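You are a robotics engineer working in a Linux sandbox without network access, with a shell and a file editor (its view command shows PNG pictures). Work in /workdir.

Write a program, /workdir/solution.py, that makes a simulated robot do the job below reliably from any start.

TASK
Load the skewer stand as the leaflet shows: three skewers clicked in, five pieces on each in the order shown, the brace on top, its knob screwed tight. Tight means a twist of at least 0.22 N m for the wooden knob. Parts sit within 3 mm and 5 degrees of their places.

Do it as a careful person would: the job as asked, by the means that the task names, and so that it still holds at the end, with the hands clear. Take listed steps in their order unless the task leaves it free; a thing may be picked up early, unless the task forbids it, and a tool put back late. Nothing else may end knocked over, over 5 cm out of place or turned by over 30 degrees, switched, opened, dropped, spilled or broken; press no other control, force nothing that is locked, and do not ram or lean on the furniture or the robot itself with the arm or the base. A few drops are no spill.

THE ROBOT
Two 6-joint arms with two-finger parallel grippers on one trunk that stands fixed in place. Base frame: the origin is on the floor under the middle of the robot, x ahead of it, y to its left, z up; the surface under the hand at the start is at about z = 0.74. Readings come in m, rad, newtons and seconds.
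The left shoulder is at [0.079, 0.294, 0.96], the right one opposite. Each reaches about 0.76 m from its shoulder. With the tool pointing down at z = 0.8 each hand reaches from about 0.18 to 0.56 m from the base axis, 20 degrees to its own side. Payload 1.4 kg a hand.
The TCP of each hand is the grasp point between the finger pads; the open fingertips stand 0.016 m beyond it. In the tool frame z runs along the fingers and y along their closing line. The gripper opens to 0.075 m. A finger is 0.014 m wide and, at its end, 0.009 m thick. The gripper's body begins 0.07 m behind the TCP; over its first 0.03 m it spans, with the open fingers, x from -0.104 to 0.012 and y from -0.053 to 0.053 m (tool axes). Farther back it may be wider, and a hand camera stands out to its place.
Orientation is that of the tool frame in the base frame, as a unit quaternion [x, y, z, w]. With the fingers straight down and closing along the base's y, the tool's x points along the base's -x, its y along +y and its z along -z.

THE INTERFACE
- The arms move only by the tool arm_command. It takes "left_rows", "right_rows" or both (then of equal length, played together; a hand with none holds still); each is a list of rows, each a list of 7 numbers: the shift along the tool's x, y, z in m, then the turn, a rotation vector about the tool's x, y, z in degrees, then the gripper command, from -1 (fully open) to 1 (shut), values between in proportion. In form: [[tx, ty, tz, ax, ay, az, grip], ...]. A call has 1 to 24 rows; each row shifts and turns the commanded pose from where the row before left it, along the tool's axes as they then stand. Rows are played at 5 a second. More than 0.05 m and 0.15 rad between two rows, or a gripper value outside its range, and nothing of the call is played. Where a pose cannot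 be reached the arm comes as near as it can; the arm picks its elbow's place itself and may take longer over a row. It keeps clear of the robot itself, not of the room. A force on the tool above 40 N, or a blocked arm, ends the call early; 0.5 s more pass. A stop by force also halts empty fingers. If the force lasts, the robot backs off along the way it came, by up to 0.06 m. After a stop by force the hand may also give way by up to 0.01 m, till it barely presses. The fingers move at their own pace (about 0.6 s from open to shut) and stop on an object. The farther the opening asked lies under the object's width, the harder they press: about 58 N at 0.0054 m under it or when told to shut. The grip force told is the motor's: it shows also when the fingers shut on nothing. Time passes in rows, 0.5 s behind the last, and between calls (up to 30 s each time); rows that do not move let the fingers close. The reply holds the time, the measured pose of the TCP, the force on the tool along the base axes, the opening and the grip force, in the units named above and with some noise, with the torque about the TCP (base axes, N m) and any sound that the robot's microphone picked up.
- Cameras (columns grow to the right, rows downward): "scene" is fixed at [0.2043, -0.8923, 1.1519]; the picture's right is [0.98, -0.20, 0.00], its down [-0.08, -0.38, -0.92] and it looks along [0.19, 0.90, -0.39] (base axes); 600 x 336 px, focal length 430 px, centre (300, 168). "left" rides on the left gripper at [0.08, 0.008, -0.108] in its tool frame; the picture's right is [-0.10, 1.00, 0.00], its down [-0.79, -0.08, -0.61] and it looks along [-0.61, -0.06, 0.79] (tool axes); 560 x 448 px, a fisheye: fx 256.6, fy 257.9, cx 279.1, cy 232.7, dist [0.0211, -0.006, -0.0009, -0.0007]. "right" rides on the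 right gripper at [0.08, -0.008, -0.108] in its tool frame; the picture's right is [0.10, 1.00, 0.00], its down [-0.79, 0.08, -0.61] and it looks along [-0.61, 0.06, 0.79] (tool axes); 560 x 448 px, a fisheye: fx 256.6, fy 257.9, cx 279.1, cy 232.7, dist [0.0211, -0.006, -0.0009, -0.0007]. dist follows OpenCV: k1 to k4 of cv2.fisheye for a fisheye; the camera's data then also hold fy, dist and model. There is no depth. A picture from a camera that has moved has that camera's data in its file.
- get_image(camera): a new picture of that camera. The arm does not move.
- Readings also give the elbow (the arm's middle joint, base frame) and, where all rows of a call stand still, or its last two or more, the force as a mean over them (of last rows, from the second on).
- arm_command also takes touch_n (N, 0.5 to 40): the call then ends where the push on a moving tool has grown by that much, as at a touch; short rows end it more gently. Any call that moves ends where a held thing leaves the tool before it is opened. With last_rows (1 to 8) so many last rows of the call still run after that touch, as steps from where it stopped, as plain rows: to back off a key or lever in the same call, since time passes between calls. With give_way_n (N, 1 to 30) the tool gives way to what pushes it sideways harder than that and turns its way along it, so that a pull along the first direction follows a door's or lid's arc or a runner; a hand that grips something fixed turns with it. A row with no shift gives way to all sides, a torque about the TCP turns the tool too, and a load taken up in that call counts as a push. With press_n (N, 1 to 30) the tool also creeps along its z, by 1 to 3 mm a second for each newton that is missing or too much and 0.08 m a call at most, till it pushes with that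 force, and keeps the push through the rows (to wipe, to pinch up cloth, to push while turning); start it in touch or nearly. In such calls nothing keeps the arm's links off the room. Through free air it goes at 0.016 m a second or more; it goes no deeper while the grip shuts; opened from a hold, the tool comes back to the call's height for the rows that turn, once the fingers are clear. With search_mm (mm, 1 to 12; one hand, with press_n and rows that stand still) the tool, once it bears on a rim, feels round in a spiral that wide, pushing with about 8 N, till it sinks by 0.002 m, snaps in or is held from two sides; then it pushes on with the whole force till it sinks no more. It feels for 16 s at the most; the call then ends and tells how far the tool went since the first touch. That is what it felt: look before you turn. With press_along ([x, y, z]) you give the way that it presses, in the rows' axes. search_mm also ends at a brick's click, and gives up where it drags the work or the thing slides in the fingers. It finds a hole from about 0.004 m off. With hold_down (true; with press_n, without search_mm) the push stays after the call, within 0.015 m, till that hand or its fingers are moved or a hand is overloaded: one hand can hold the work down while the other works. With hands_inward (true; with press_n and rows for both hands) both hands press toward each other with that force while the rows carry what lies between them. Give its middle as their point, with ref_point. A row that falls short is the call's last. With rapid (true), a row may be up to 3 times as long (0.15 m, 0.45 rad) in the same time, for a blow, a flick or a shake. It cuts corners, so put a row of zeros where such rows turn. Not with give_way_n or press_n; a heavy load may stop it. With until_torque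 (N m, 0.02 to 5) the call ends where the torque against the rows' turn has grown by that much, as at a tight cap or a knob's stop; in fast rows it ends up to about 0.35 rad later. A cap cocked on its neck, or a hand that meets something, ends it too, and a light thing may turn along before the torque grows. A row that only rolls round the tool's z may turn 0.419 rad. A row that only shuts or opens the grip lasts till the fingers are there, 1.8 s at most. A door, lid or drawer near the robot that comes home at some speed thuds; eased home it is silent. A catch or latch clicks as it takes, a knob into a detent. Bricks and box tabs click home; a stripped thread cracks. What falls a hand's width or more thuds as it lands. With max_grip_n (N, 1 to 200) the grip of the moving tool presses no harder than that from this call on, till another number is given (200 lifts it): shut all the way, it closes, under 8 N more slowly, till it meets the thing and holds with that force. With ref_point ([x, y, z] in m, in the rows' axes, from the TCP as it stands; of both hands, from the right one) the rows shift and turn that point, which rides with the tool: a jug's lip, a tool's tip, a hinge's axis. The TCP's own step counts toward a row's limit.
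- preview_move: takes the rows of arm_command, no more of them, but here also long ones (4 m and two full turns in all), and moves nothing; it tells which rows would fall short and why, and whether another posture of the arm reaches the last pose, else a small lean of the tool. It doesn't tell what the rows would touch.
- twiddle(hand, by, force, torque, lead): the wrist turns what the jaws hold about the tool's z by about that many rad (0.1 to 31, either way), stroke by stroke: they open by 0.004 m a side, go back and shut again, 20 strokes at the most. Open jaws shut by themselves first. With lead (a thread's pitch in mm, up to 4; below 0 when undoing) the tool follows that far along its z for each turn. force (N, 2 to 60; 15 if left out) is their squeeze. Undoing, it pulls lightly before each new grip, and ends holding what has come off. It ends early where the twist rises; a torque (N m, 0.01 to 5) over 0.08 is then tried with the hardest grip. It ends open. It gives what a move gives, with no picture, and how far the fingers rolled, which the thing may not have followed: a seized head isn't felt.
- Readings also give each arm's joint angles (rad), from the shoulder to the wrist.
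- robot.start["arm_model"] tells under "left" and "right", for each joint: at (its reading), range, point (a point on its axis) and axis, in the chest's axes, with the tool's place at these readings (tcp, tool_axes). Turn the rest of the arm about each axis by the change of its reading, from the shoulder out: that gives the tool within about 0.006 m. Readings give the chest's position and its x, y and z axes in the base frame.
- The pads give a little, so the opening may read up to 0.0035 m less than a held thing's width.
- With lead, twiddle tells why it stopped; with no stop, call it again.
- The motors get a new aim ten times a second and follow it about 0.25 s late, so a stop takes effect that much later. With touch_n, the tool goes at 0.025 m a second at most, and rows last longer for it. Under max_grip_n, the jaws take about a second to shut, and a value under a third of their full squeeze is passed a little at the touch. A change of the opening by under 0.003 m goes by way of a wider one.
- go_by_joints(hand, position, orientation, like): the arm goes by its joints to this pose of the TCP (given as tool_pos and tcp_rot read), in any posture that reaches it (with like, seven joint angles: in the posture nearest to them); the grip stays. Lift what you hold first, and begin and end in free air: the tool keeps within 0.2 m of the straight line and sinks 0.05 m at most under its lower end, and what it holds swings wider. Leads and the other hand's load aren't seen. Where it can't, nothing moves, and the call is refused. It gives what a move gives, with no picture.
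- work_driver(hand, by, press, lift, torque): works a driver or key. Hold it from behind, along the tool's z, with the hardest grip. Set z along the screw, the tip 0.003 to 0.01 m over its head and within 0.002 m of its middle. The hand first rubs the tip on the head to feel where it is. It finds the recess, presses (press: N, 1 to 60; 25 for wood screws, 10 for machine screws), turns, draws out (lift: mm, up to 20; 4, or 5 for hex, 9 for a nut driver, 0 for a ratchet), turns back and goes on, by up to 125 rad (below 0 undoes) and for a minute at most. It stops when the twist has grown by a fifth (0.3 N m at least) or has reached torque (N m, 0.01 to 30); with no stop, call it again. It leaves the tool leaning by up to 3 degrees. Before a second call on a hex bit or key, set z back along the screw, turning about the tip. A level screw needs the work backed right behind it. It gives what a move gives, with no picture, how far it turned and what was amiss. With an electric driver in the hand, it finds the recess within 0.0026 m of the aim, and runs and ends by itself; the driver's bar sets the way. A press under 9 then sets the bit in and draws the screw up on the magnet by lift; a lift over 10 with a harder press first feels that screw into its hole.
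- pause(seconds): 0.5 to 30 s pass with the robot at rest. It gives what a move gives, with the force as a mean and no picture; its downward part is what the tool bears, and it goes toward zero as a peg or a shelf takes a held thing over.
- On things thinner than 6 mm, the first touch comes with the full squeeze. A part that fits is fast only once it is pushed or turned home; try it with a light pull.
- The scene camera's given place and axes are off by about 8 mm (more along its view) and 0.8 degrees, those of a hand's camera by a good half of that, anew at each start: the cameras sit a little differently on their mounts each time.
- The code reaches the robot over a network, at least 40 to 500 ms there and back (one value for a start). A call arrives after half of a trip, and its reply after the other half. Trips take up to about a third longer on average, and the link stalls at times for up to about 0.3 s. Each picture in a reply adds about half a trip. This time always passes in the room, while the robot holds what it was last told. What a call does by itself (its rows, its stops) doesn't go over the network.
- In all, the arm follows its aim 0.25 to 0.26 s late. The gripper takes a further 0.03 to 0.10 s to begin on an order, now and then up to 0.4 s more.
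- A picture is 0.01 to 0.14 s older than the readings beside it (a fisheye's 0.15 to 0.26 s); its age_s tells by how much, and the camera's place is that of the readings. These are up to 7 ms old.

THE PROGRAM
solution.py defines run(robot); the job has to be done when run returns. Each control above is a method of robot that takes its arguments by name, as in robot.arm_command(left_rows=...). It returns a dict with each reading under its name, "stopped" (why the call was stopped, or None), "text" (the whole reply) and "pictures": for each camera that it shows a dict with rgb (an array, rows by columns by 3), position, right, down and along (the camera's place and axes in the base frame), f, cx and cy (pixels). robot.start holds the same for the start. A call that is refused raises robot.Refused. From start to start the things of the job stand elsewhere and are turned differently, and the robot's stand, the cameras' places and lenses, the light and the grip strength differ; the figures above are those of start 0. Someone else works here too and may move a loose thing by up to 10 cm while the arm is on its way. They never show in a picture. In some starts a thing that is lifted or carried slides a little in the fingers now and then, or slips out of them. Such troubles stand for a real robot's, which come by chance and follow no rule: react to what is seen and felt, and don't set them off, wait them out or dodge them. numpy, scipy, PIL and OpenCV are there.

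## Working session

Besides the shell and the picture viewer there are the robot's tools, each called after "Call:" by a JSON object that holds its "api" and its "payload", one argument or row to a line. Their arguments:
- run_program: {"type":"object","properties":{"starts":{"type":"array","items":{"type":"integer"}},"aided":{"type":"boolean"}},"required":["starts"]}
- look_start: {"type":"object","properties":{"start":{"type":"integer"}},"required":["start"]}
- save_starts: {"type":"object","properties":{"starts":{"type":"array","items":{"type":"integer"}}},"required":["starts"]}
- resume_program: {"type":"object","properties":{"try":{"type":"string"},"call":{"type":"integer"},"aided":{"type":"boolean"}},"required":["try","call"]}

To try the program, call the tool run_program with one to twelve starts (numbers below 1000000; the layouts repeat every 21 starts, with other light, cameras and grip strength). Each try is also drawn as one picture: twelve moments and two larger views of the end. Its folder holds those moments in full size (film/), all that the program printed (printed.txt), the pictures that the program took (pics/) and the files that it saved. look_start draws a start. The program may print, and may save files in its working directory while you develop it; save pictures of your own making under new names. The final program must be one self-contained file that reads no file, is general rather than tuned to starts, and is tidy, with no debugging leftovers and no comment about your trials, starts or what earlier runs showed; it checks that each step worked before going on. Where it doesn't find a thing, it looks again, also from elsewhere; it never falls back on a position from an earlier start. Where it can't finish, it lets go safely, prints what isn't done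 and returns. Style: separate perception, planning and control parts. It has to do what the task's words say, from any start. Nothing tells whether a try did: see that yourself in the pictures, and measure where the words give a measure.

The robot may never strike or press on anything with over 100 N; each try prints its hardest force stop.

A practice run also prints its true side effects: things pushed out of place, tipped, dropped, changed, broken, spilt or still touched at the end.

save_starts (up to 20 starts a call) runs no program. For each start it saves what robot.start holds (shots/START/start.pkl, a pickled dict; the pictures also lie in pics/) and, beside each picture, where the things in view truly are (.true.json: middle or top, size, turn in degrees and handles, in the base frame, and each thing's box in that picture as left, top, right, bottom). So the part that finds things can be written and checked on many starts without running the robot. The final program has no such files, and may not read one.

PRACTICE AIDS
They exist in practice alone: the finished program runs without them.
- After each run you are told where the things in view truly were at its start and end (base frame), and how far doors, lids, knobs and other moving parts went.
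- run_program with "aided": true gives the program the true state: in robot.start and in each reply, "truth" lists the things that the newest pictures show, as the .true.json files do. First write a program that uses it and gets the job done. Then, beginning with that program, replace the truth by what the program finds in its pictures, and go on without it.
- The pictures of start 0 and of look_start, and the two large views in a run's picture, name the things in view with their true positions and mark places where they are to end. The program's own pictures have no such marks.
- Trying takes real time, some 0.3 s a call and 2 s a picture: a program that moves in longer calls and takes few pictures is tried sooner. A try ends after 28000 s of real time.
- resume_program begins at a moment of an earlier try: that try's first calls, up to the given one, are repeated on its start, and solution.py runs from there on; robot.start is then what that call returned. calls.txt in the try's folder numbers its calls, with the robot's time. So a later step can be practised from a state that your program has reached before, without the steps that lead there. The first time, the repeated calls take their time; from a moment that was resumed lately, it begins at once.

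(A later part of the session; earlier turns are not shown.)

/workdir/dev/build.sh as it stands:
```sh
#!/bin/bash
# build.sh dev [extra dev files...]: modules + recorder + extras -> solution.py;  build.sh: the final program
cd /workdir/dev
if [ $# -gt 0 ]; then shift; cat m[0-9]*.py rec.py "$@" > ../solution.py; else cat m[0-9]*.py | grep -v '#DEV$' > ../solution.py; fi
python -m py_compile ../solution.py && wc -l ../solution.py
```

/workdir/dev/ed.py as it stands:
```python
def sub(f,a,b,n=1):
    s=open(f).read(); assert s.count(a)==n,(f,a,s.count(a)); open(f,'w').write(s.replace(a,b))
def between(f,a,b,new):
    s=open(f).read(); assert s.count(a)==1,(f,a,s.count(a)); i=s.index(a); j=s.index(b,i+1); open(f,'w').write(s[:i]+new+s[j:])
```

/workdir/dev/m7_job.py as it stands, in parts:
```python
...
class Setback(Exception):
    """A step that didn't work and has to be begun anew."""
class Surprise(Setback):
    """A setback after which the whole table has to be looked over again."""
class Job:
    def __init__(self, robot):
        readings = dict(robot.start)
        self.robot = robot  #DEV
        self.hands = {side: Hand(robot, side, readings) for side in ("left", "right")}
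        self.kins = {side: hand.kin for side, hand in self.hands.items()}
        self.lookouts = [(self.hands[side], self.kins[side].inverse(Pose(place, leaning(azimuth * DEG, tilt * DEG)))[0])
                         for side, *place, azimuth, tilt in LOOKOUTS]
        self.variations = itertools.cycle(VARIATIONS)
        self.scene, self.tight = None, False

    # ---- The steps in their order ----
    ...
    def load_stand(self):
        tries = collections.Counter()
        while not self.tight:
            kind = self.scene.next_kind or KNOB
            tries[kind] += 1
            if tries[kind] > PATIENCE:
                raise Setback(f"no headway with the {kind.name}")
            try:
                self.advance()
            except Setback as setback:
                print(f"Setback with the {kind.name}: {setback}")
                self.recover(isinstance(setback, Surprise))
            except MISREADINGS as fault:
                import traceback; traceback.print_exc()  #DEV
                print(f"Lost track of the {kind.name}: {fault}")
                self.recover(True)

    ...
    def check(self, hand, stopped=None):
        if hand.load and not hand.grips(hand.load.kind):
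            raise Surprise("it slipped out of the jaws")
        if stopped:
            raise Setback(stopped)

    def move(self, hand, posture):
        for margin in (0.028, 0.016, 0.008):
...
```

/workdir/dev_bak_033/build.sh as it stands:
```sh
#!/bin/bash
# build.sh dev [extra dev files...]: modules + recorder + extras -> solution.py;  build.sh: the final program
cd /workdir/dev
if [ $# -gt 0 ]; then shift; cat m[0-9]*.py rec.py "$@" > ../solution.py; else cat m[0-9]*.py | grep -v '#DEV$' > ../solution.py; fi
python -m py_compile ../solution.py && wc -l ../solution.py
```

```bash
cd /workdir/dev; python - <<'E'
from ed import *
f='m7_job.py'
sub(f,'''        self.scene, self.tight = None, False
''','''        self.scene, self.tight, self.knocks = None, False, 0
''')
sub(f,'''                raise Setback(f"no headway with the {kind.name}")
''','''                raise Setback(f"no headway with the {kind.name}")
            if self.knocks > 2:
                raise Setback("something unseen is in the way")
''')
sub(f,'''            raise Surprise("it slipped out of the jaws")
''','''            raise Surprise("it slipped out of the jaws")
        if stopped and "passed its limit" in stopped:
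            self.knocks += 1
            raise Surprise(stopped)
''')
E
./build.sh dev
```

```text
2387 ../solution.py
```

Call:
{"api": "run_program", "payload": {
  "starts": [46,215,216,219,220,221]
}}

```text
start 46: the program ran to its end; ended at 1334 s after 761 calls; force stops 0; side effects: none; picture: runs/034_start46/film.png
truly, at the start (base frame, m): skewer stand middle [0.456, -0.114, 0.831], turned -91.0 degrees; three-armed brace middle [0.389, -0.391, 0.773], turned -94.0 degrees; red onion piece middle [0.522, 0.084, 0.759], turned -129.0 degrees; red onion piece middle [0.67, 0.163, 0.749], turned -50.0 degrees; red onion piece middle [0.354, 0.149, 0.759], turned -78.0 degrees; pork cube middle [0.427, 0.19, 0.763], turned 21.0 degrees; pork cube middle [0.626, 0.057, 0.763], turned 149.0 degrees; pork cube middle [0.618, -0.035, 0.753], turned -10.0 degrees; pickle chunk middle [0.609, 0.297, 0.749], turned 51.0 degrees; pickle chunk middle [0.297, -0.028, 0.749], turned 134.0 degrees; pickle chunk middle [0.411, 0.31, 0.749], turned -41.0 degrees; smoked sausage chunk middle [0.48, 0.203, 0.761], turned 110.0 degrees; smoked sausage chunk middle [0.292, 0.146, 0.751], turned -83.0 degrees; smoked sausage chunk middle [0.342, 0.286, 0.751], turned -18.0 degrees; pineapple chunk middle [0.47, 0.281, 0.75], turned 31.0 degrees; pineapple chunk middle [0.325, 0.2, 0.76], turned -5.0 degrees
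truly, at the end (base frame, m): skewer stand middle [0.456, -0.114, 0.831], turned -91.0 degrees; three-armed brace middle [0.44, -0.114, 0.902], turned -91.0 degrees; red onion piece middle [0.487, -0.17, 0.779], turned -87.0 degrees; red onion piece middle [0.489, -0.058, 0.779], turned -107.0 degrees; red onion piece middle [0.392, -0.113, 0.779], turned -139.0 degrees; pork cube middle [0.393, -0.111, 0.802], turned -33.0 degrees; pork cube middle [0.488, -0.06, 0.802], turned 151.0 degrees; pork cube middle [0.486, -0.169, 0.802], turned 34.0 degrees; pickle chunk middle [0.393, -0.113, 0.825], turned 23.0 degrees; pickle chunk middle [0.486, -0.17, 0.825], turned 104.0 degrees; pickle chunk middle [0.489, -0.059, 0.825], turned -89.0 degrees; smoked sausage chunk middle [0.49, -0.059, 0.846], turned 67.0 degrees; smoked sausage chunk middle [0.487, -0.17, 0.846], turned -92.0 degrees; smoked sausage chunk middle [0.393, -0.112, 0.846], turned -1.0 degrees; pineapple chunk middle [0.49, -0.06, 0.867], turned 43.0 degrees; pineapple chunk middle [0.486, -0.17, 0.867], turned -75.0 degrees
0.78 short [ 1.43 -0.27  1.98]
    gap 32.8 held [ 1.43 -0.25  1.99]
    in hand [ 0.99  0.44 -0.68] [-0.72 -0.54 -0.61] agree 0.90
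    stand [-1.37  2.31  0.19] [0.4  0.31 0.31] agree 0.75
    miss [-0.94  1.49] height 25.7 lean 1.8
      aim [1.7  0.97] twist 0.0 height 8.2
      aim [-1.15  1.93] twist 0.0 height 10.4
      aim [-0.38  1.24] twist 0.0 height 10.9
      aim [ 0.85 -0.08] twist 0.0 height 10.9
    in hand [ 1.14  0.47 -0.84] [-0.68 -0.13 -0.52] agree 0.87
    stand [-0.95  1.33  0.41] [ 0.29  0.29 -0.02] agree 0.79
    miss [ 1.44 -0.41] height 10.8 lean 0.1
      aim [ 1.44 -0.41] twist 0.0 height 10.8
      aim [-1.15  0.42] twist 0.0 height 11.0
      aim [0.8  0.94] twist 0.0 height 10.8
      aim [-0.4   0.09] twist 0.0 height 10.9
    dipped 2.4 off [-0.26 -0.82] F [-0.2 -0.2 -0.2]
    thread: below mouth 2.4 then 4.5 [-2.6 -1.  -2.4]
    stand [ 1.37 -3.97  0.89] [-0.53 -0.19  0.19] agree 0.74
    shows 0.96049434
    stand [-4.38  1.1  -1.98] [0.67 0.98 0.33] agree 0.55
[670] tighten right angle 2.62 tilt 10 [ 458.02 -114.23  941.98]
    stroke [ 457.34 -112.71  203.96] F [-1.2  1.  -0.2] M [-0.16  0.15  0.03]
    stroke [ 455.51 -110.5   206.02] F [-1.4  0.3  0.1] M [-0.21  0.08  0.08]
    stroke [ 455.63 -110.15  206.92] F [1.  2.  0.7] M [-0.35  0.32  0.06]
    stroke [ 456.3  -111.69  206.  ] F [-1.5 -1.2  0.8] M [-0.07 -0.01  0.08]
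    stroke [ 456.32 -111.26  205.81] F [-1.8  0.2  0. ] M [ 0.   -0.04  0.04]
    stroke [ 455.32 -110.75  205.15] F [ 0.   1.3 -0.5] M [-0.36  0.37  0.06]
    stroke [ 456.42 -111.29  203.12] F [-1.4  0.3  0.5] M [-0.13  0.1   0.04]
    stroke [ 456.61 -112.12  203.37] F [-1.3  0.5 -0.1] M [-0.2   0.23  0.05]
    stroke [ 457.06 -111.93  202.93] F [-0.9  0.2  0.6] M [ 0.02 -0.1   0.04]
    stroke [ 456.24 -111.33  201.18] F [-2.2 -0.9  0.2] M [ 0.07 -0.1   0.03]
    stroke [ 456.71 -112.23  200.61] F [0.9 1.9 1. ] M [-0.33  0.42  0.05]
    stroke [ 455.88 -110.59  199.15] F [-1.   0.3  2.8] M [ 0.12 -0.2   0.07]
    stroke [ 455.72 -110.64  198.69] F [-3.4 -1.9 -0.2] M [ 0.29 -0.38  0.03]
    > 752 stopped in row 10 (right hand): the torque grew by the amount asked; the commanded pose is now the measured on
    stroke [ 454.94 -111.52  198.28] F [0.6 0.4 0.9] M [-0.19  0.09 -0.08]
      twist 0.11 [-0.07  0.04  0.03] az 56.1
      twist 0.16 [0.01 0.05 0.08] az 56.0
      twist 0.33 [-0.06 -0.02  0.25] az 56.0
      twist 0.42 [ 0.   -0.01  0.34] az 55.4
The stand is loaded and its knob is tight.

start 215: the program ran to its end; ended at 982 s after 531 calls; force stops 0; side effects: none; picture: runs/034_start215/film.png
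truly, at the start (base frame, m): skewer stand middle [0.351, -0.114, 0.831], turned -91.0 degrees; three-armed brace middle [0.312, -0.355, 0.773], turned -103.0 degrees; red onion piece middle [0.316, 0.085, 0.759], turned -91.0 degrees; red onion piece middle [0.377, 0.191, 0.759], turned -176.0 degrees; red onion piece middle [0.322, 0.214, 0.759], turned 71.0 degrees; pork cube middle [0.433, 0.302, 0.753], turned 133.0 degrees; pork cube middle [0.593, 0.157, 0.753], turned -154.0 degrees; pork cube middle [0.345, 0.287, 0.753], turned -137.0 degrees; pickle chunk middle [0.606, 0.221, 0.749], turned -155.0 degrees; pickle chunk middle [0.518, -0.061, 0.749], turned -20.0 degrees; pickle chunk middle [0.284, 0.299, 0.749], turned 160.0 degrees; smoked sausage chunk middle [0.568, 0.279, 0.751], turned 171.0 degrees; smoked sausage chunk middle [0.231, 0.272, 0.756], turned -92.0 degrees; smoked sausage chunk middle [0.527, 0.031, 0.757], turned -143.0 degrees; pineapple chunk middle [0.459, 0.221, 0.76], turned -133.0 degrees; pineapple chunk middle [0.197, 0.2, 0.75], turned -43.0 degrees
truly, at the end (base frame, m): skewer stand middle [0.35, -0.114, 0.831], turned -91.0 degrees; three-armed brace middle [0.334, -0.113, 0.902], turned -90.0 degrees; red onion piece middle [0.381, -0.17, 0.779], turned -144.0 degrees; red onion piece middle [0.382, -0.058, 0.779], turned 118.0 degrees; red onion piece middle [0.287, -0.112, 0.779], turned 97.0 degrees; pork cube middle [0.382, -0.059, 0.802], turned -1.0 degrees; pork cube middle [0.383, -0.17, 0.802], turned 121.0 degrees; pork cube middle [0.287, -0.112, 0.802], turned -106.0 degrees; pickle chunk middle [0.287, -0.112, 0.825], turned -162.0 degrees; pickle chunk middle [0.381, -0.17, 0.825], turned -53.0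 degrees; pickle chunk middle [0.383, -0.059, 0.825], turned 59.0 degrees; smoked sausage chunk middle [0.384, -0.058, 0.846], turned 137.0 degrees; smoked sausage chunk middle [0.287, -0.112, 0.846], turned 46.0 degrees; smoked sausage chunk middle [0.381, -0.17, 0.846], turned -166.0 degrees; pineapple chunk middle [0.286, -0.112, 0.867], turned -150.0 degrees; pineapple chunk middle [0.382, -0.17, 0.867], turned -92.0 degrees
3] agree 0.80 short [-0.39  2.85 -0.2 ]
    gap 33.2 held [ 0.26 -1.82 -0.26]
    in hand [ 0.76  0.2  -1.18] [-2.86  0.82  0.92] agree 0.81
    stand [0.06 4.17 1.77] [ 0.27 -0.33  0.5 ] agree 0.73
    miss [-0.4   7.61] height 19.3 lean 3.1
      aim [1.88 1.83] twist 0.0 height 7.4
      aim [-1.11 -0.79] twist 0.0 height 8.0
      aim [1.53 0.33] twist 0.0 height 7.8
      aim [0.25 1.2 ] twist 0.0 height 7.8
      aim [-0.04 -0.55] twist 0.0 height 8.2
    in hand [-0.11  0.39  0.17] [-1.91 -0.85  0.02] agree 0.92
    stand [0.03 3.5  1.64] [ 0.23 -0.27  0.42] agree 0.69
    miss [ 0.13 -3.27] height 7.4 lean 2.0
      aim [ 0.13 -3.27] twist 0.0 height 7.4
      aim [0.6  0.06] twist 0.0 height 7.1
      aim [-0.29 -0.03] twist 0.0 height 6.8
    in hand [-0.04  0.36  0.07] [-1.63 -0.73  0.11] agree 0.84
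    stand [0.77 2.59 1.1 ] [ 0.09 -0.32  0.34] agree 0.71
    miss [ 0.47 -0.34] height 7.4 lean 1.2
      aim [ 0.47 -0.34] twist 0.0 height 7.4
    dipped 4.3 off [-0.13  0.54] F [-0.1  0.2  0.4]
    thread: below mouth 4.3 then 5.3 [-0.3 -1.1  0. ]
    stand [-0.14 -1.39  1.72] [-0.31 -0.21  0.52] agree 0.67
    shows 0.7635675
    stand [-0.1   4.51  0.91] [ 0.52 -0.33  0.31] agree 0.50
[457] tighten right angle 3.32 tilt 0 [ 350.42 -109.56  944.9 ]
    stroke [ 351.35 -110.88  207.74] F [ 0.7 -0.6  1.6] M [-0.02  0.01  0.09]
    stroke [ 351.2  -111.34  205.75] F [1.7 0.7 0.5] M [-0.05  0.21  0.03]
    stroke [ 351.33 -111.6   204.83] F [2.3 0.9 1.2] M [-0.16  0.29  0.03]
    stroke [ 351.75 -111.1   204.47] F [ 0.9  0.4 -0.5] M [-0.02  0.    0.05]
    stroke [ 351.17 -110.98  204.39] F [2.7 0.8 0.6] M [-0.11  0.23  0.05]
    stroke [ 351.23 -111.3   203.65] F [3.2 1.8 1.4] M [-0.28  0.47  0.04]
    stroke [ 351.26 -110.37  204.01] F [ 1.1 -1.4  0.6] M [-0.03  0.04  0.06]
    stroke [ 351.76 -111.49  202.22] F [4.  1.3 0.3] M [-0.11  0.21  0.03]
    stroke [ 351.17 -110.92  202.07] F [1.7 1.  0.4] M [-0.12  0.25  0.08]
    stroke [ 351.55 -111.56  200.73] F [0.8 0.  0.9] M [0.06 0.   0.04]
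    > 521 stopped in row 13 (right hand): the torque grew by the amount asked; the commanded pose is now the measured on
    stroke [ 351.06 -111.47  200.57] F [0.4 1.  0. ] M [-0.21  0.24 -0.06]
      twist 0.11 [-0.11  0.16  0.05] az 40.8
      twist 0.16 [-0.07  0.06  0.1 ] az 40.6
      twist 0.32 [-0.15  0.2   0.26] az 40.6
      twist 0.36 [-0.14  0.12  0.3 ] az 40.0
      twist 0.42 [ 0.08 -0.06  0.36] az 39.8
The stand is loaded and its knob is tight.

start 216: the program ran to its end; ended at 1047 s after 566 calls; force stops 0; side effects: none; picture: runs/034_start216/film.png
truly, at the start (base frame, m): skewer stand middle [0.415, -0.12, 0.831], turned -90.0 degrees; three-armed brace middle [0.333, -0.378, 0.773], turned -92.0 degrees; red onion piece middle [0.366, 0.085, 0.759], turned -91.0 degrees; red onion piece middle [0.656, 0.132, 0.749], turned -78.0 degrees; red onion piece middle [0.31, 0.294, 0.749], turned 93.0 degrees; pork cube middle [0.379, 0.247, 0.763], turned -65.0 degrees; pork cube middle [0.578, 0.071, 0.763], turned 146.0 degrees; pork cube middle [0.639, 0.203, 0.753], turned 40.0 degrees; pickle chunk middle [0.479, 0.119, 0.759], turned -18.0 degrees; pickle chunk middle [0.574, -0.014, 0.749], turned 22.0 degrees; pickle chunk middle [0.548, 0.218, 0.759], turned -2.0 degrees; smoked sausage chunk middle [0.467, 0.272, 0.751], turned 139.0 degrees; smoked sausage chunk middle [0.455, 0.021, 0.751], turned 71.0 degrees; smoked sausage chunk middle [0.508, 0.029, 0.751], turned -68.0 degrees; pineapple chunk middle [0.541, 0.292, 0.75], turned -72.0 degrees; pineapple chunk middle [0.58, 0.165, 0.76], turned 27.0 degrees
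truly, at the end (base frame, m): skewer stand middle [0.415, -0.12, 0.831], turned -90.0 degrees; three-armed brace middle [0.399, -0.121, 0.902], turned -90.0 degrees; red onion piece middle [0.446, -0.174, 0.779], turned -147.0 degrees; red onion piece middle [0.448, -0.064, 0.779], turned -110.0 degrees; red onion piece middle [0.35, -0.119, 0.779], turned 115.0 degrees; pork cube middle [0.447, -0.175, 0.802], turned -59.0 degrees; pork cube middle [0.352, -0.12, 0.802], turned 150.0 degrees; pork cube middle [0.448, -0.064, 0.802], turned 60.0 degrees; pickle chunk middle [0.446, -0.176, 0.825], turned -20.0 degrees; pickle chunk middle [0.446, -0.065, 0.825], turned 2.0 degrees; pickle chunk middle [0.351, -0.119, 0.825], turned -57.0 degrees; smoked sausage chunk middle [0.35, -0.12, 0.846], turned 156.0 degrees; smoked sausage chunk middle [0.447, -0.176, 0.846], turned 41.0 degrees; smoked sausage chunk middle [0.447, -0.066, 0.846], turned -26.0 degrees; pineapple chunk middle [0.352, -0.119, 0.867], turned -60.0 degrees; pineapple chunk middle [0.447, -0.065, 0.867], turned -46.0 degrees
 0.44] F [ 0.4 -0.2  4. ] gap 27.4
    stand [2.26 2.   2.01] [ 0.38 -0.2   0.4 ] agree 0.74
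    shows [ 1.16 -0.13 -2.02] [-0.89 -0.24 -0.24] agree 0.64
[471 804s] knob right [ 422.74 -473.03  776.98] to [ 399.66 -122.9   944.  ] cost 0.14 tilt 10 hold 10
    ways ['1: 0.89', '1: 0.89', '60: 0.74', '22: 0.60']
    examine [-1.52 -5.55  0.53] tilt 1 agree 0.89
    at [-0.17  0.87  1.77] [-1.12  0.1   0.89] agree 0.84 short [-1.6   0.43 -0.22]
    gap 33.6 held [ 1.02 -0.61 -0.25]
    in hand [ 1.8  -0.02 -2.22] [-0.72 -0.16 -0.03] agree 0.84
    stand [1.73 2.87 0.59] [0.53 0.1  0.47] agree 0.84
    miss [4.23 5.04] height 24.9 lean 1.2
      aim [-1.16  0.83] twist 0.0 height 5.2
      aim [0.36 0.9 ] twist 0.0 height 5.9
    in hand [ 1.61  0.02 -1.9 ] [-1.6  -0.65 -0.23] agree 0.86
    stand [1.17 3.14 0.62] [0.7  0.18 0.35] agree 0.82
    miss [-0.51  0.42] height 5.6 lean 1.0
      aim [-0.51  0.42] twist 0.0 height 5.6
      aim [-0.11  0.73] twist 0.0 height 5.6
      aim [-0.1  -0.23] twist 0.0 height 6.1
    dipped 5.4 off [-0.22  0.06] F [ 1.5 -0.3 -0.3]
    thread: below mouth 5.4 then 5.7 [2.9 1.4 2.9]
    stand [ 0.42 -0.75  0.65] [0.02 0.12 0.43] agree 0.74
    shows 0.90653354
    stand [0.5  3.59 1.54] [0.83 0.24 0.1 ] agree 0.50
[494] tighten right angle 3.49 tilt 0 [ 401.   -122.27  945.52]
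    stroke [ 400.77 -122.01  207.84] F [1.6 0.2 1.6] M [0.08 0.   0.05]
    stroke [ 400.99 -122.74  203.35] F [ 0.  -0.6  0.1] M [ 0.15 -0.22  0.06]
    stroke [ 400.47 -122.22  204.31] F [ 1.1  0.5 -0.9] M [ 0.09 -0.09  0.01]
    stroke [ 400.32 -121.46  203.27] F [1.1 0.8 0.9] M [0.05 0.02 0.07]
    stroke [ 400.04 -121.22  203.68] F [1.8 0.7 1.1] M [0.03 0.15 0.04]
    stroke [ 400.58 -121.8   202.99] F [1.6 0.6 0.3] M [-0.07  0.06  0.02]
    stroke [ 400.22 -121.4   203.09] F [1.4 2.5 0.6] M [-0.2   0.31  0.03]
    stroke [ 400.05 -120.83  202.79] F [1.7 0.8 0.3] M [-0.06  0.08  0.06]
    stroke [ 400.25 -121.57  201.1 ] F [3.9 1.6 0.8] M [-0.2   0.48  0.02]
    stroke [ 400.23 -121.58  200.74] F [ 2.   0.9 -0.1] M [-0.09  0.21  0.03]
    > 557 stopped in row 12 (right hand): the torque grew by the amount asked; the commanded pose is now the measured on
    stroke [ 400.1  -125.13  200.64] F [0.4 0.6 1.5] M [-0.12 -0.16 -0.03]
      twist 0.13 [-0.08 -0.2   0.1 ] az 148.8
      twist 0.16 [-0.1  -0.11  0.13] az 148.7
      twist 0.32 [-0.06 -0.12  0.29] az 148.5
      twist 0.42 [0.   0.   0.39] az 148.0
The stand is loaded and its knob is tight.

start 219: the program ran to its end; ended at 1390 s after 602 calls; force stops 0; side effects: none; picture: runs/034_start219/film.png
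truly, at the start (base frame, m): skewer stand middle [0.465, -0.07, 0.831], turned -90.0 degrees; three-armed brace middle [0.419, -0.378, 0.773], turned -80.0 degrees; red onion piece middle [0.47, 0.363, 0.749], turned -130.0 degrees; red onion piece middle [0.632, 0.327, 0.749], turned 4.0 degrees; red onion piece middle [0.354, 0.199, 0.759], turned -78.0 degrees; pork cube middle [0.512, 0.27, 0.763], turned 69.0 degrees; pork cube middle [0.679, 0.258, 0.753], turned 150.0 degrees; pork cube middle [0.625, -0.014, 0.753], turned -56.0 degrees; pickle chunk middle [0.387, 0.336, 0.749], turned -121.0 degrees; pickle chunk middle [0.567, 0.255, 0.759], turned 26.0 degrees; pickle chunk middle [0.311, 0.282, 0.756], turned -12.0 degrees; smoked sausage chunk middle [0.487, 0.195, 0.761], turned -140.0 degrees; smoked sausage chunk middle [0.417, 0.264, 0.761], turned -82.0 degrees; smoked sausage chunk middle [0.32, 0.351, 0.751], turned 57.0 degrees; pineapple chunk middle [0.548, 0.334, 0.75], turned 108.0 degrees; pineapple chunk middle [0.609, 0.136, 0.76], turned 106.0 degrees
truly, at the end (base frame, m): skewer stand middle [0.465, -0.07, 0.831], turned -90.0 degrees; three-armed brace middle [0.419, -0.377, 0.773], turned -80.0 degrees; red onion piece middle [0.401, -0.069, 0.779], turned -166.0 degrees; red onion piece middle [0.498, -0.015, 0.779], turned -91.0 degrees; red onion piece middle [0.496, -0.126, 0.779], turned -108.0 degrees; pork cube middle [0.402, -0.069, 0.802], turned 58.0 degrees; pork cube middle [0.73, 0.239, 0.753], turned 148.0 degrees; pork cube middle [0.498, -0.125, 0.802], turned -90.0 degrees; pickle chunk middle [0.387, 0.336, 0.749], turned -121.0 degrees; pickle chunk middle [0.567, 0.255, 0.759], turned 26.0 degrees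; pickle chunk middle [0.311, 0.281, 0.756], turned -13.0 degrees; smoked sausage chunk middle [0.487, 0.195, 0.761], turned -140.0 degrees; smoked sausage chunk middle [0.417, 0.264, 0.761], turned -82.0 degrees; smoked sausage chunk middle [0.32, 0.351, 0.751], turned 57.0 degrees; pineapple chunk middle [0.548, 0.334, 0.75], turned 108.0 degrees; pineapple chunk middle [0.609, 0.136, 0.76], turned 106.0 degrees
0.78 4
    new knob [ 619.29 -169.29  766.58] tilt 0 score 0.93 4
search 552 12 {'skewer': 0, 'onion': 0, 'pork': 1, 'pickle': 3, 'sausage': 3, 'pineapple': 3, 'brace': 1, 'knob': 1}
Setback with the pork: there is no way to take it
    follow stand [-0.42 -0.16  0.  ] [0.55, 0.36, 0.36, 0.38, 0.45, 0.55, 0.45, 0.38, 0.37, 0.36, 0.36]
    new sausage [487.48 190.85 761.76] tilt 0 score 1.16 4
    new pickle [567.52 250.05 759.78] tilt 0 score 1.14 4
    new pineapple [607.93 130.2  760.  ] tilt 0 score 1.12 4
    new sausage [417.83 261.01 762.24] tilt 0 score 1.16 3
    new pineapple [549.96 330.3  749.76] tilt 0 score 1.03 4
    new pineapple [514.44  72.89 754.94] tilt 14 score 0.95 4
    new pickle [388.7  333.36 747.74] tilt 0 score 0.91 4
    new pickle [313.06 280.01 756.05] tilt 23 score 0.90 4
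    new pork [729.43 230.87 752.97] tilt 0 score 0.88 4
    new sausage [321.39 349.42 752.37] tilt 0 score 0.84 3
    new knob [ 620.02 -168.95  766.3 ] tilt 0 score 0.91 4
search 577 12 {'skewer': 0, 'onion': 0, 'pork': 1, 'pickle': 3, 'sausage': 3, 'pineapple': 3, 'brace': 1, 'knob': 1}
Setback with the pork: there is no way to take it
    follow stand [-1.18  0.94 -0.  ] [0.59, 0.41, 0.43, 0.45, 0.55, 0.59, 0.53, 0.44, 0.42, 0.42, 0.42]
    new pickle [567.01 250.   760.  ] tilt 0 score 1.16 4
    new sausage [486.32 190.85 762.52] tilt 0 score 1.16 4
    new pineapple [549.83 329.4  749.91] tilt 0 score 1.15 4
    new pineapple [607.62 130.48 759.86] tilt 0 score 1.13 4
    new sausage [417.56 260.66 762.75] tilt 0 score 1.12 4
    new pickle [388.11 333.19 748.57] tilt 0 score 1.03 4
    new pineapple [513.96  73.12 754.65] tilt 14 score 0.97 4
    new pork [730.12 232.11 752.54] tilt 0 score 0.89 4
    new pickle [312.68 278.38 756.37] tilt 36 score 0.87 4
    new sausage [321.57 349.01 751.83] tilt 0 score 0.79 2
    new knob [ 618.91 -168.5   766.4 ] tilt 0 score 0.95 4
search 601 11 {'skewer': 0, 'onion': 0, 'pork': 1, 'pickle': 3, 'sausage': 3, 'pineapple': 3, 'brace': 1, 'knob': 1}
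Traceback (most recent call last):
  File "solution.py", line 2316, in run
    job.work()
    ~~~~~~~~^^
  File "solution.py", line 1911, in work
    self.load_stand()
    ~~~~~~~~~~~~~~~^^
  File "solution.py", line 1919, in load_stand
    raise Setback(f"no headway with the {kind.name}")
<run_path>.Setback: no headway with the pork
Giving up: no headway with the pork
Not done: 1 x pork, 3 x pickle, 3 x sausage, 3 x pineapple, 1 x brace, 1 x knob, tightening the knob

start 220: the program ran to its end; ended at 1011 s after 531 calls; force stops 0; side effects: none; picture: runs/034_start220/film.png
truly, at the start (base frame, m): skewer stand middle [0.415, -0.12, 0.831], turned -90.0 degrees; three-armed brace middle [0.357, -0.509, 0.753], turned -180.0 degrees; red onion piece middle [0.435, 0.084, 0.759], turned 97.0 degrees; red onion piece middle [0.296, 0.273, 0.749], turned 13.0 degrees; red onion piece middle [0.546, 0.272, 0.754], turned -10.0 degrees; pork cube middle [0.612, 0.197, 0.753], turned 15.0 degrees; pork cube middle [0.494, 0.22, 0.763], turned 105.0 degrees; pork cube middle [0.572, -0.062, 0.753], turned 171.0 degrees; pickle chunk middle [0.546, 0.159, 0.759], turned -132.0 degrees; pickle chunk middle [0.41, 0.214, 0.759], turned -20.0 degrees; pickle chunk middle [0.522, 0.084, 0.759], turned -106.0 degrees; smoked sausage chunk middle [0.482, 0.278, 0.751], turned 32.0 degrees; smoked sausage chunk middle [0.349, 0.289, 0.751], turned 0.0 degrees; smoked sausage chunk middle [0.602, 0.304, 0.751], turned 179.0 degrees; pineapple chunk middle [0.409, 0.271, 0.755], turned -13.0 degrees; pineapple chunk middle [0.458, 0.025, 0.75], turned -79.0 degrees
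truly, at the end (base frame, m): skewer stand middle [0.415, -0.12, 0.831], turned -90.0 degrees; three-armed brace middle [0.399, -0.12, 0.902], turned -89.0 degrees; red onion piece middle [0.35, -0.12, 0.779], turned 65.0 degrees; red onion piece middle [0.446, -0.176, 0.779], turned -42.0 degrees; red onion piece middle [0.447, -0.064, 0.779], turned -75.0 degrees; pork cube middle [0.352, -0.12, 0.802], turned -29.0 degrees; pork cube middle [0.447, -0.065, 0.802], turned 46.0 degrees; pork cube middle [0.446, -0.175, 0.802], turned 123.0 degrees; pickle chunk middle [0.448, -0.065, 0.825], turned -163.0 degrees; pickle chunk middle [0.35, -0.119, 0.825], turned -30.0 degrees; pickle chunk middle [0.447, -0.175, 0.825], turned -116.0 degrees; smoked sausage chunk middle [0.352, -0.119, 0.846], turned 37.0 degrees; smoked sausage chunk middle [0.446, -0.176, 0.846], turned -19.0 degrees; smoked sausage chunk middle [0.447, -0.065, 0.846], turned 130.0 degrees; pineapple chunk middle [0.351, -0.12, 0.867], turned -151.0 degrees; pineapple chunk middle [0.447, -0.175, 0.867], turned -47.0 degrees
9 0.2  0.53] agree 0.69
    shows [-0.    0.69 -0.98] [-0.71 -0.51 -0.3 ] agree 0.61
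[434 762s] knob right [ 461.23 -385.68  777.42] to [ 416.79 -114.3   944.  ] cost 0.21 tilt 18 hold 18
    ways ['2: 0.76', '59: 0.61', '2: 0.77', '18: 0.58']
    examine [-1.01 -2.37 -0.19] tilt 2 agree 0.76
    at [ 0.15 -0.25  0.86] [-1.32  1.04  0.05] agree 0.70 short [-3.54  1.77 -1.6 ]
    gap 34.0 held [-0.21 -1.13 -2.09]
    in hand [0.52 0.09 0.15] [-1.4  -0.08 -0.6 ] agree 0.86
    stand [-0.12  2.11  0.64] [ 0.18 -0.02  0.58] agree 0.57
    miss [0.9  3.67] height 24.5 lean 2.0
      aim [2.21 0.68] twist 0.0 height 6.6
      aim [0.23 0.42] twist 0.0 height 6.7
    in hand [0.3  0.14 0.5 ] [-1.07 -0.52 -0.58] agree 0.88
    stand [ 0.27  1.29 -0.05] [0.1  0.07 0.58] agree 0.65
    miss [ 0.86 -0.69] height 7.2 lean 0.3
      aim [ 0.86 -0.69] twist 0.0 height 7.2
      aim [-2.68 -0.96] twist 0.0 height 8.3
      aim [-0.33 -0.3 ] twist 0.0 height 7.5
    dipped 5.2 off [-0.05  0.13] F [-0.9 -1.3  0.8]
    thread: below mouth 5.2 then 4.8 [-2.  -1.8  0.8]
    stand [-1.77 -2.1   1.18] [-0.13  0.3   0.82] agree 0.72
    shows 0.78036845
    stand [0.03 2.75 0.51] [ 0.45 -0.14  0.01] agree 0.42
[457] tighten right angle 3.32 tilt 5 [ 416.33 -113.15  944.5 ]
    stroke [ 416.   -113.09  209.4 ] F [3.4 1.7 1.8] M [-0.12  0.19  0.04]
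    stroke [ 416.61 -115.    203.92] F [ 2.3  0.9 -0.6] M [-0.04  0.07  0.09]
    stroke [ 416.87 -113.93  203.75] F [ 0.5  0.8 -0.1] M [0.02 0.02 0.04]
    stroke [ 416.78 -113.6   203.47] F [3.1 2.3 1.6] M [-0.19  0.46  0.07]
    stroke [ 416.66 -113.64  201.69] F [1.7 1.2 0.6] M [-0.09  0.09  0.03]
    stroke [ 416.41 -113.27  200.73] F [ 0.   0.2 -0.2] M [ 0.18 -0.4   0.06]
    stroke [ 417.03 -114.05  200.58] F [ 2.   2.2 -0.4] M [-0.09  0.13  0.04]
    stroke [ 416.57 -113.32  199.56] F [2.8 1.5 1.2] M [-0.1   0.29  0.02]
    stroke [ 415.45 -113.29  198.84] F [ 2.7  1.1 -0.5] M [-0.12  0.42  0.09]
    stroke [ 415.9  -112.36  197.75] F [2.8 2.2 0.3] M [-0.24  0.64  0.04]
    > 521 stopped in row 12 (right hand): the torque grew by the amount asked; the commanded pose is now the measured on
    stroke [ 415.33 -113.02  197.94] F [ 0.2  0.  -0.1] M [-0.2   0.34 -0.02]
      twist 0.09 [-0.26  0.44  0.07] az 37.9
      twist 0.17 [-0.12  0.24  0.15] az 37.8
      twist 0.22 [-0.14  0.24  0.2 ] az 37.7
      twist 0.29 [-0.03  0.07  0.27] az 37.5
      twist 0.41 [-0.19  0.25  0.39] az 36.7
The stand is loaded and its knob is tight.

start 221: the program ran to its end; ended at 1619 s after 689 calls; force stops 0; side effects: none; picture: runs/034_start221/film.png
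truly, at the start (base frame, m): skewer stand middle [0.415, -0.12, 0.831], turned -90.0 degrees; three-armed brace middle [0.355, -0.412, 0.773], turned -86.0 degrees; red onion piece middle [0.327, 0.206, 0.759], turned -94.0 degrees; red onion piece middle [0.34, 0.297, 0.749], turned 28.0 degrees; red onion piece middle [0.487, 0.071, 0.759], turned -157.0 degrees; pork cube middle [0.555, 0.311, 0.753], turned -125.0 degrees; pork cube middle [0.51, 0.215, 0.763], turned -104.0 degrees; pork cube middle [0.557, -0.106, 0.753], turned 75.0 degrees; pickle chunk middle [0.243, 0.277, 0.749], turned -87.0 degrees; pickle chunk middle [0.426, 0.294, 0.749], turned -68.0 degrees; pickle chunk middle [0.558, 0.023, 0.755], turned 1.0 degrees; smoked sausage chunk middle [0.569, 0.155, 0.761], turned -128.0 degrees; smoked sausage chunk middle [0.435, 0.155, 0.761], turned -111.0 degrees; smoked sausage chunk middle [0.642, 0.197, 0.751], turned -21.0 degrees; pineapple chunk middle [0.245, 0.115, 0.75], turned 74.0 degrees; pineapple chunk middle [0.304, 0.085, 0.76], turned -101.0 degrees
truly, at the end (base frame, m): skewer stand middle [0.415, -0.12, 0.831], turned -90.0 degrees; three-armed brace middle [0.399, -0.12, 0.902], turned -90.0 degrees; red onion piece middle [0.447, -0.176, 0.779], turned -64.0 degrees; red onion piece middle [0.447, -0.064, 0.779], turned 21.0 degrees; red onion piece middle [0.35, -0.12, 0.779], turned -178.0 degrees; pork cube middle [0.448, -0.065, 0.802], turned -137.0 degrees; pork cube middle [0.351, -0.119, 0.802], turned -122.0 degrees; pork cube middle [0.446, -0.176, 0.802], turned -17.0 degrees; pickle chunk middle [0.447, -0.065, 0.825], turned 60.0 degrees; pickle chunk middle [0.351, -0.119, 0.825], turned -143.0 degrees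; pickle chunk middle [0.446, -0.175, 0.825], turned 172.0 degrees; smoked sausage chunk middle [0.352, -0.119, 0.846], turned -178.0 degrees; smoked sausage chunk middle [0.446, -0.176, 0.846], turned -124.0 degrees; smoked sausage chunk middle [0.448, -0.064, 0.846], turned -60.0 degrees; pineapple chunk middle [0.351, -0.12, 0.867], turned -135.0 degrees; pineapple chunk middle [0.446, -0.175, 0.867], turned -165.0 degrees
0 height 10.2
      aim [0.81 0.06] twist 0.0 height 10.1
      aim [0.12 0.88] twist 0.0 height 10.0
      aim [-0.51 -0.24] twist 0.0 height 10.1
    dipped 3.5 off [-0.22  0.77] F [-0.9 -1.2 -0.7]
    thread: below mouth 3.5 then 3.8 [-0.3 -1.5 -0.4]
    pulled 13.1 [-1.  -0.2 -1.8]
    in hand [-0.6  -0.07  1.12] [ 0.2   1.92 -0.04] agree 0.76
    stand [-0.56  3.39  0.97] [ 0.31 -0.02  0.38] agree 0.64
    miss [ 0.56 -3.82] height 4.1 lean 3.7
      aim [0.86 1.74] twist 0.0 height 3.1
      aim [ 0.75 -0.79] twist 0.0 height 3.6
    in hand [-0.42  0.16  0.72] [-0.29  2.56 -0.46] agree 0.77
    stand [-0.77  2.51  1.12] [0.44 0.06 0.13] agree 0.61
    miss [ 0.94 -1.46] height 3.7 lean 0.7
      aim [ 0.94 -1.46] twist 0.0 height 3.7
      aim [-0.02  0.09] twist 0.0 height 3.4
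    dipped 3.9 off [-0.47  0.77] F [-0.4  0.5 -0.2]
    thread: below mouth 3.9 then 5.3 [-0.3 -1.4 -1.4]
    stand [-1.29 -1.3   1.49] [-0.02  0.35  0.05] agree 0.62
    shows 0.77604514
    stand [0.53 2.75 1.37] [ 0.62 -0.14  0.05] agree 0.58
[612] tighten right angle 3.49 tilt 5 [ 403.41 -124.06  945.36]
    stroke [ 403.56 -124.05  208.84] F [1.2 1.2 0.9] M [-0.08  0.    0.04]
    stroke [ 402.9  -123.78  204.39] F [ 3.3  1.6 -0.2] M [-0.17  0.47  0.02]
    stroke [ 403.43 -125.23  204.37] F [ 1.9  0.6 -0.1] M [-0.01 -0.03  0.03]
    stroke [ 402.45 -124.35  203.29] F [3.  2.  1.2] M [-0.16  0.37  0.07]
    stroke [ 402.56 -123.94  201.03] F [1.3 0.5 0.1] M [-0.13  0.41  0.01]
    stroke [ 403.21 -124.6   200.75] F [2.4 1.8 0.1] M [-0.04  0.02  0.06]
    stroke [ 402.93 -124.24  199.43] F [ 0.6  0.9 -1.5] M [ 0.   -0.05  0.01]
    stroke [ 403.91 -124.27  200.99] F [2.1 0.1 0.5] M [ 0.08 -0.26  0.03]
    stroke [ 402.83 -123.81  199.84] F [3.4 1.5 0.7] M [-0.14  0.31  0.01]
    stroke [ 403.63 -125.15  198.78] F [ 2.7  0.3 -0.4] M [-0.01  0.09  0.05]
    > 675 stopped in row 12 (right hand): the torque grew by the amount asked; the commanded pose is now the measured on
    stroke [ 402.93 -125.88  197.09] F [-1.7  0.8  2.3] M [-0.12 -0.37 -0.08]
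      twist 0.10 [-0.09 -0.26  0.02] az 152.3
      twist 0.18 [0.12 0.15 0.1 ] az 152.2
      twist 0.25 [0.07 0.16 0.17] az 152.2
      twist 0.31 [0.09 0.17 0.23] az 151.8
      twist 0.38 [0.12 0.32 0.3 ] az 151.3
      twist 0.40 [0.15 0.29 0.32] az 150.5
      twist 0.38 [0.09 0.17 0.3 ] az 149.3
      twist 0.40 [0.15 0.27 0.32] az 148.9
      twist 0.44 [0.11 0.33 0.36] az 147.9
The stand is loaded and its knob is tight.
```

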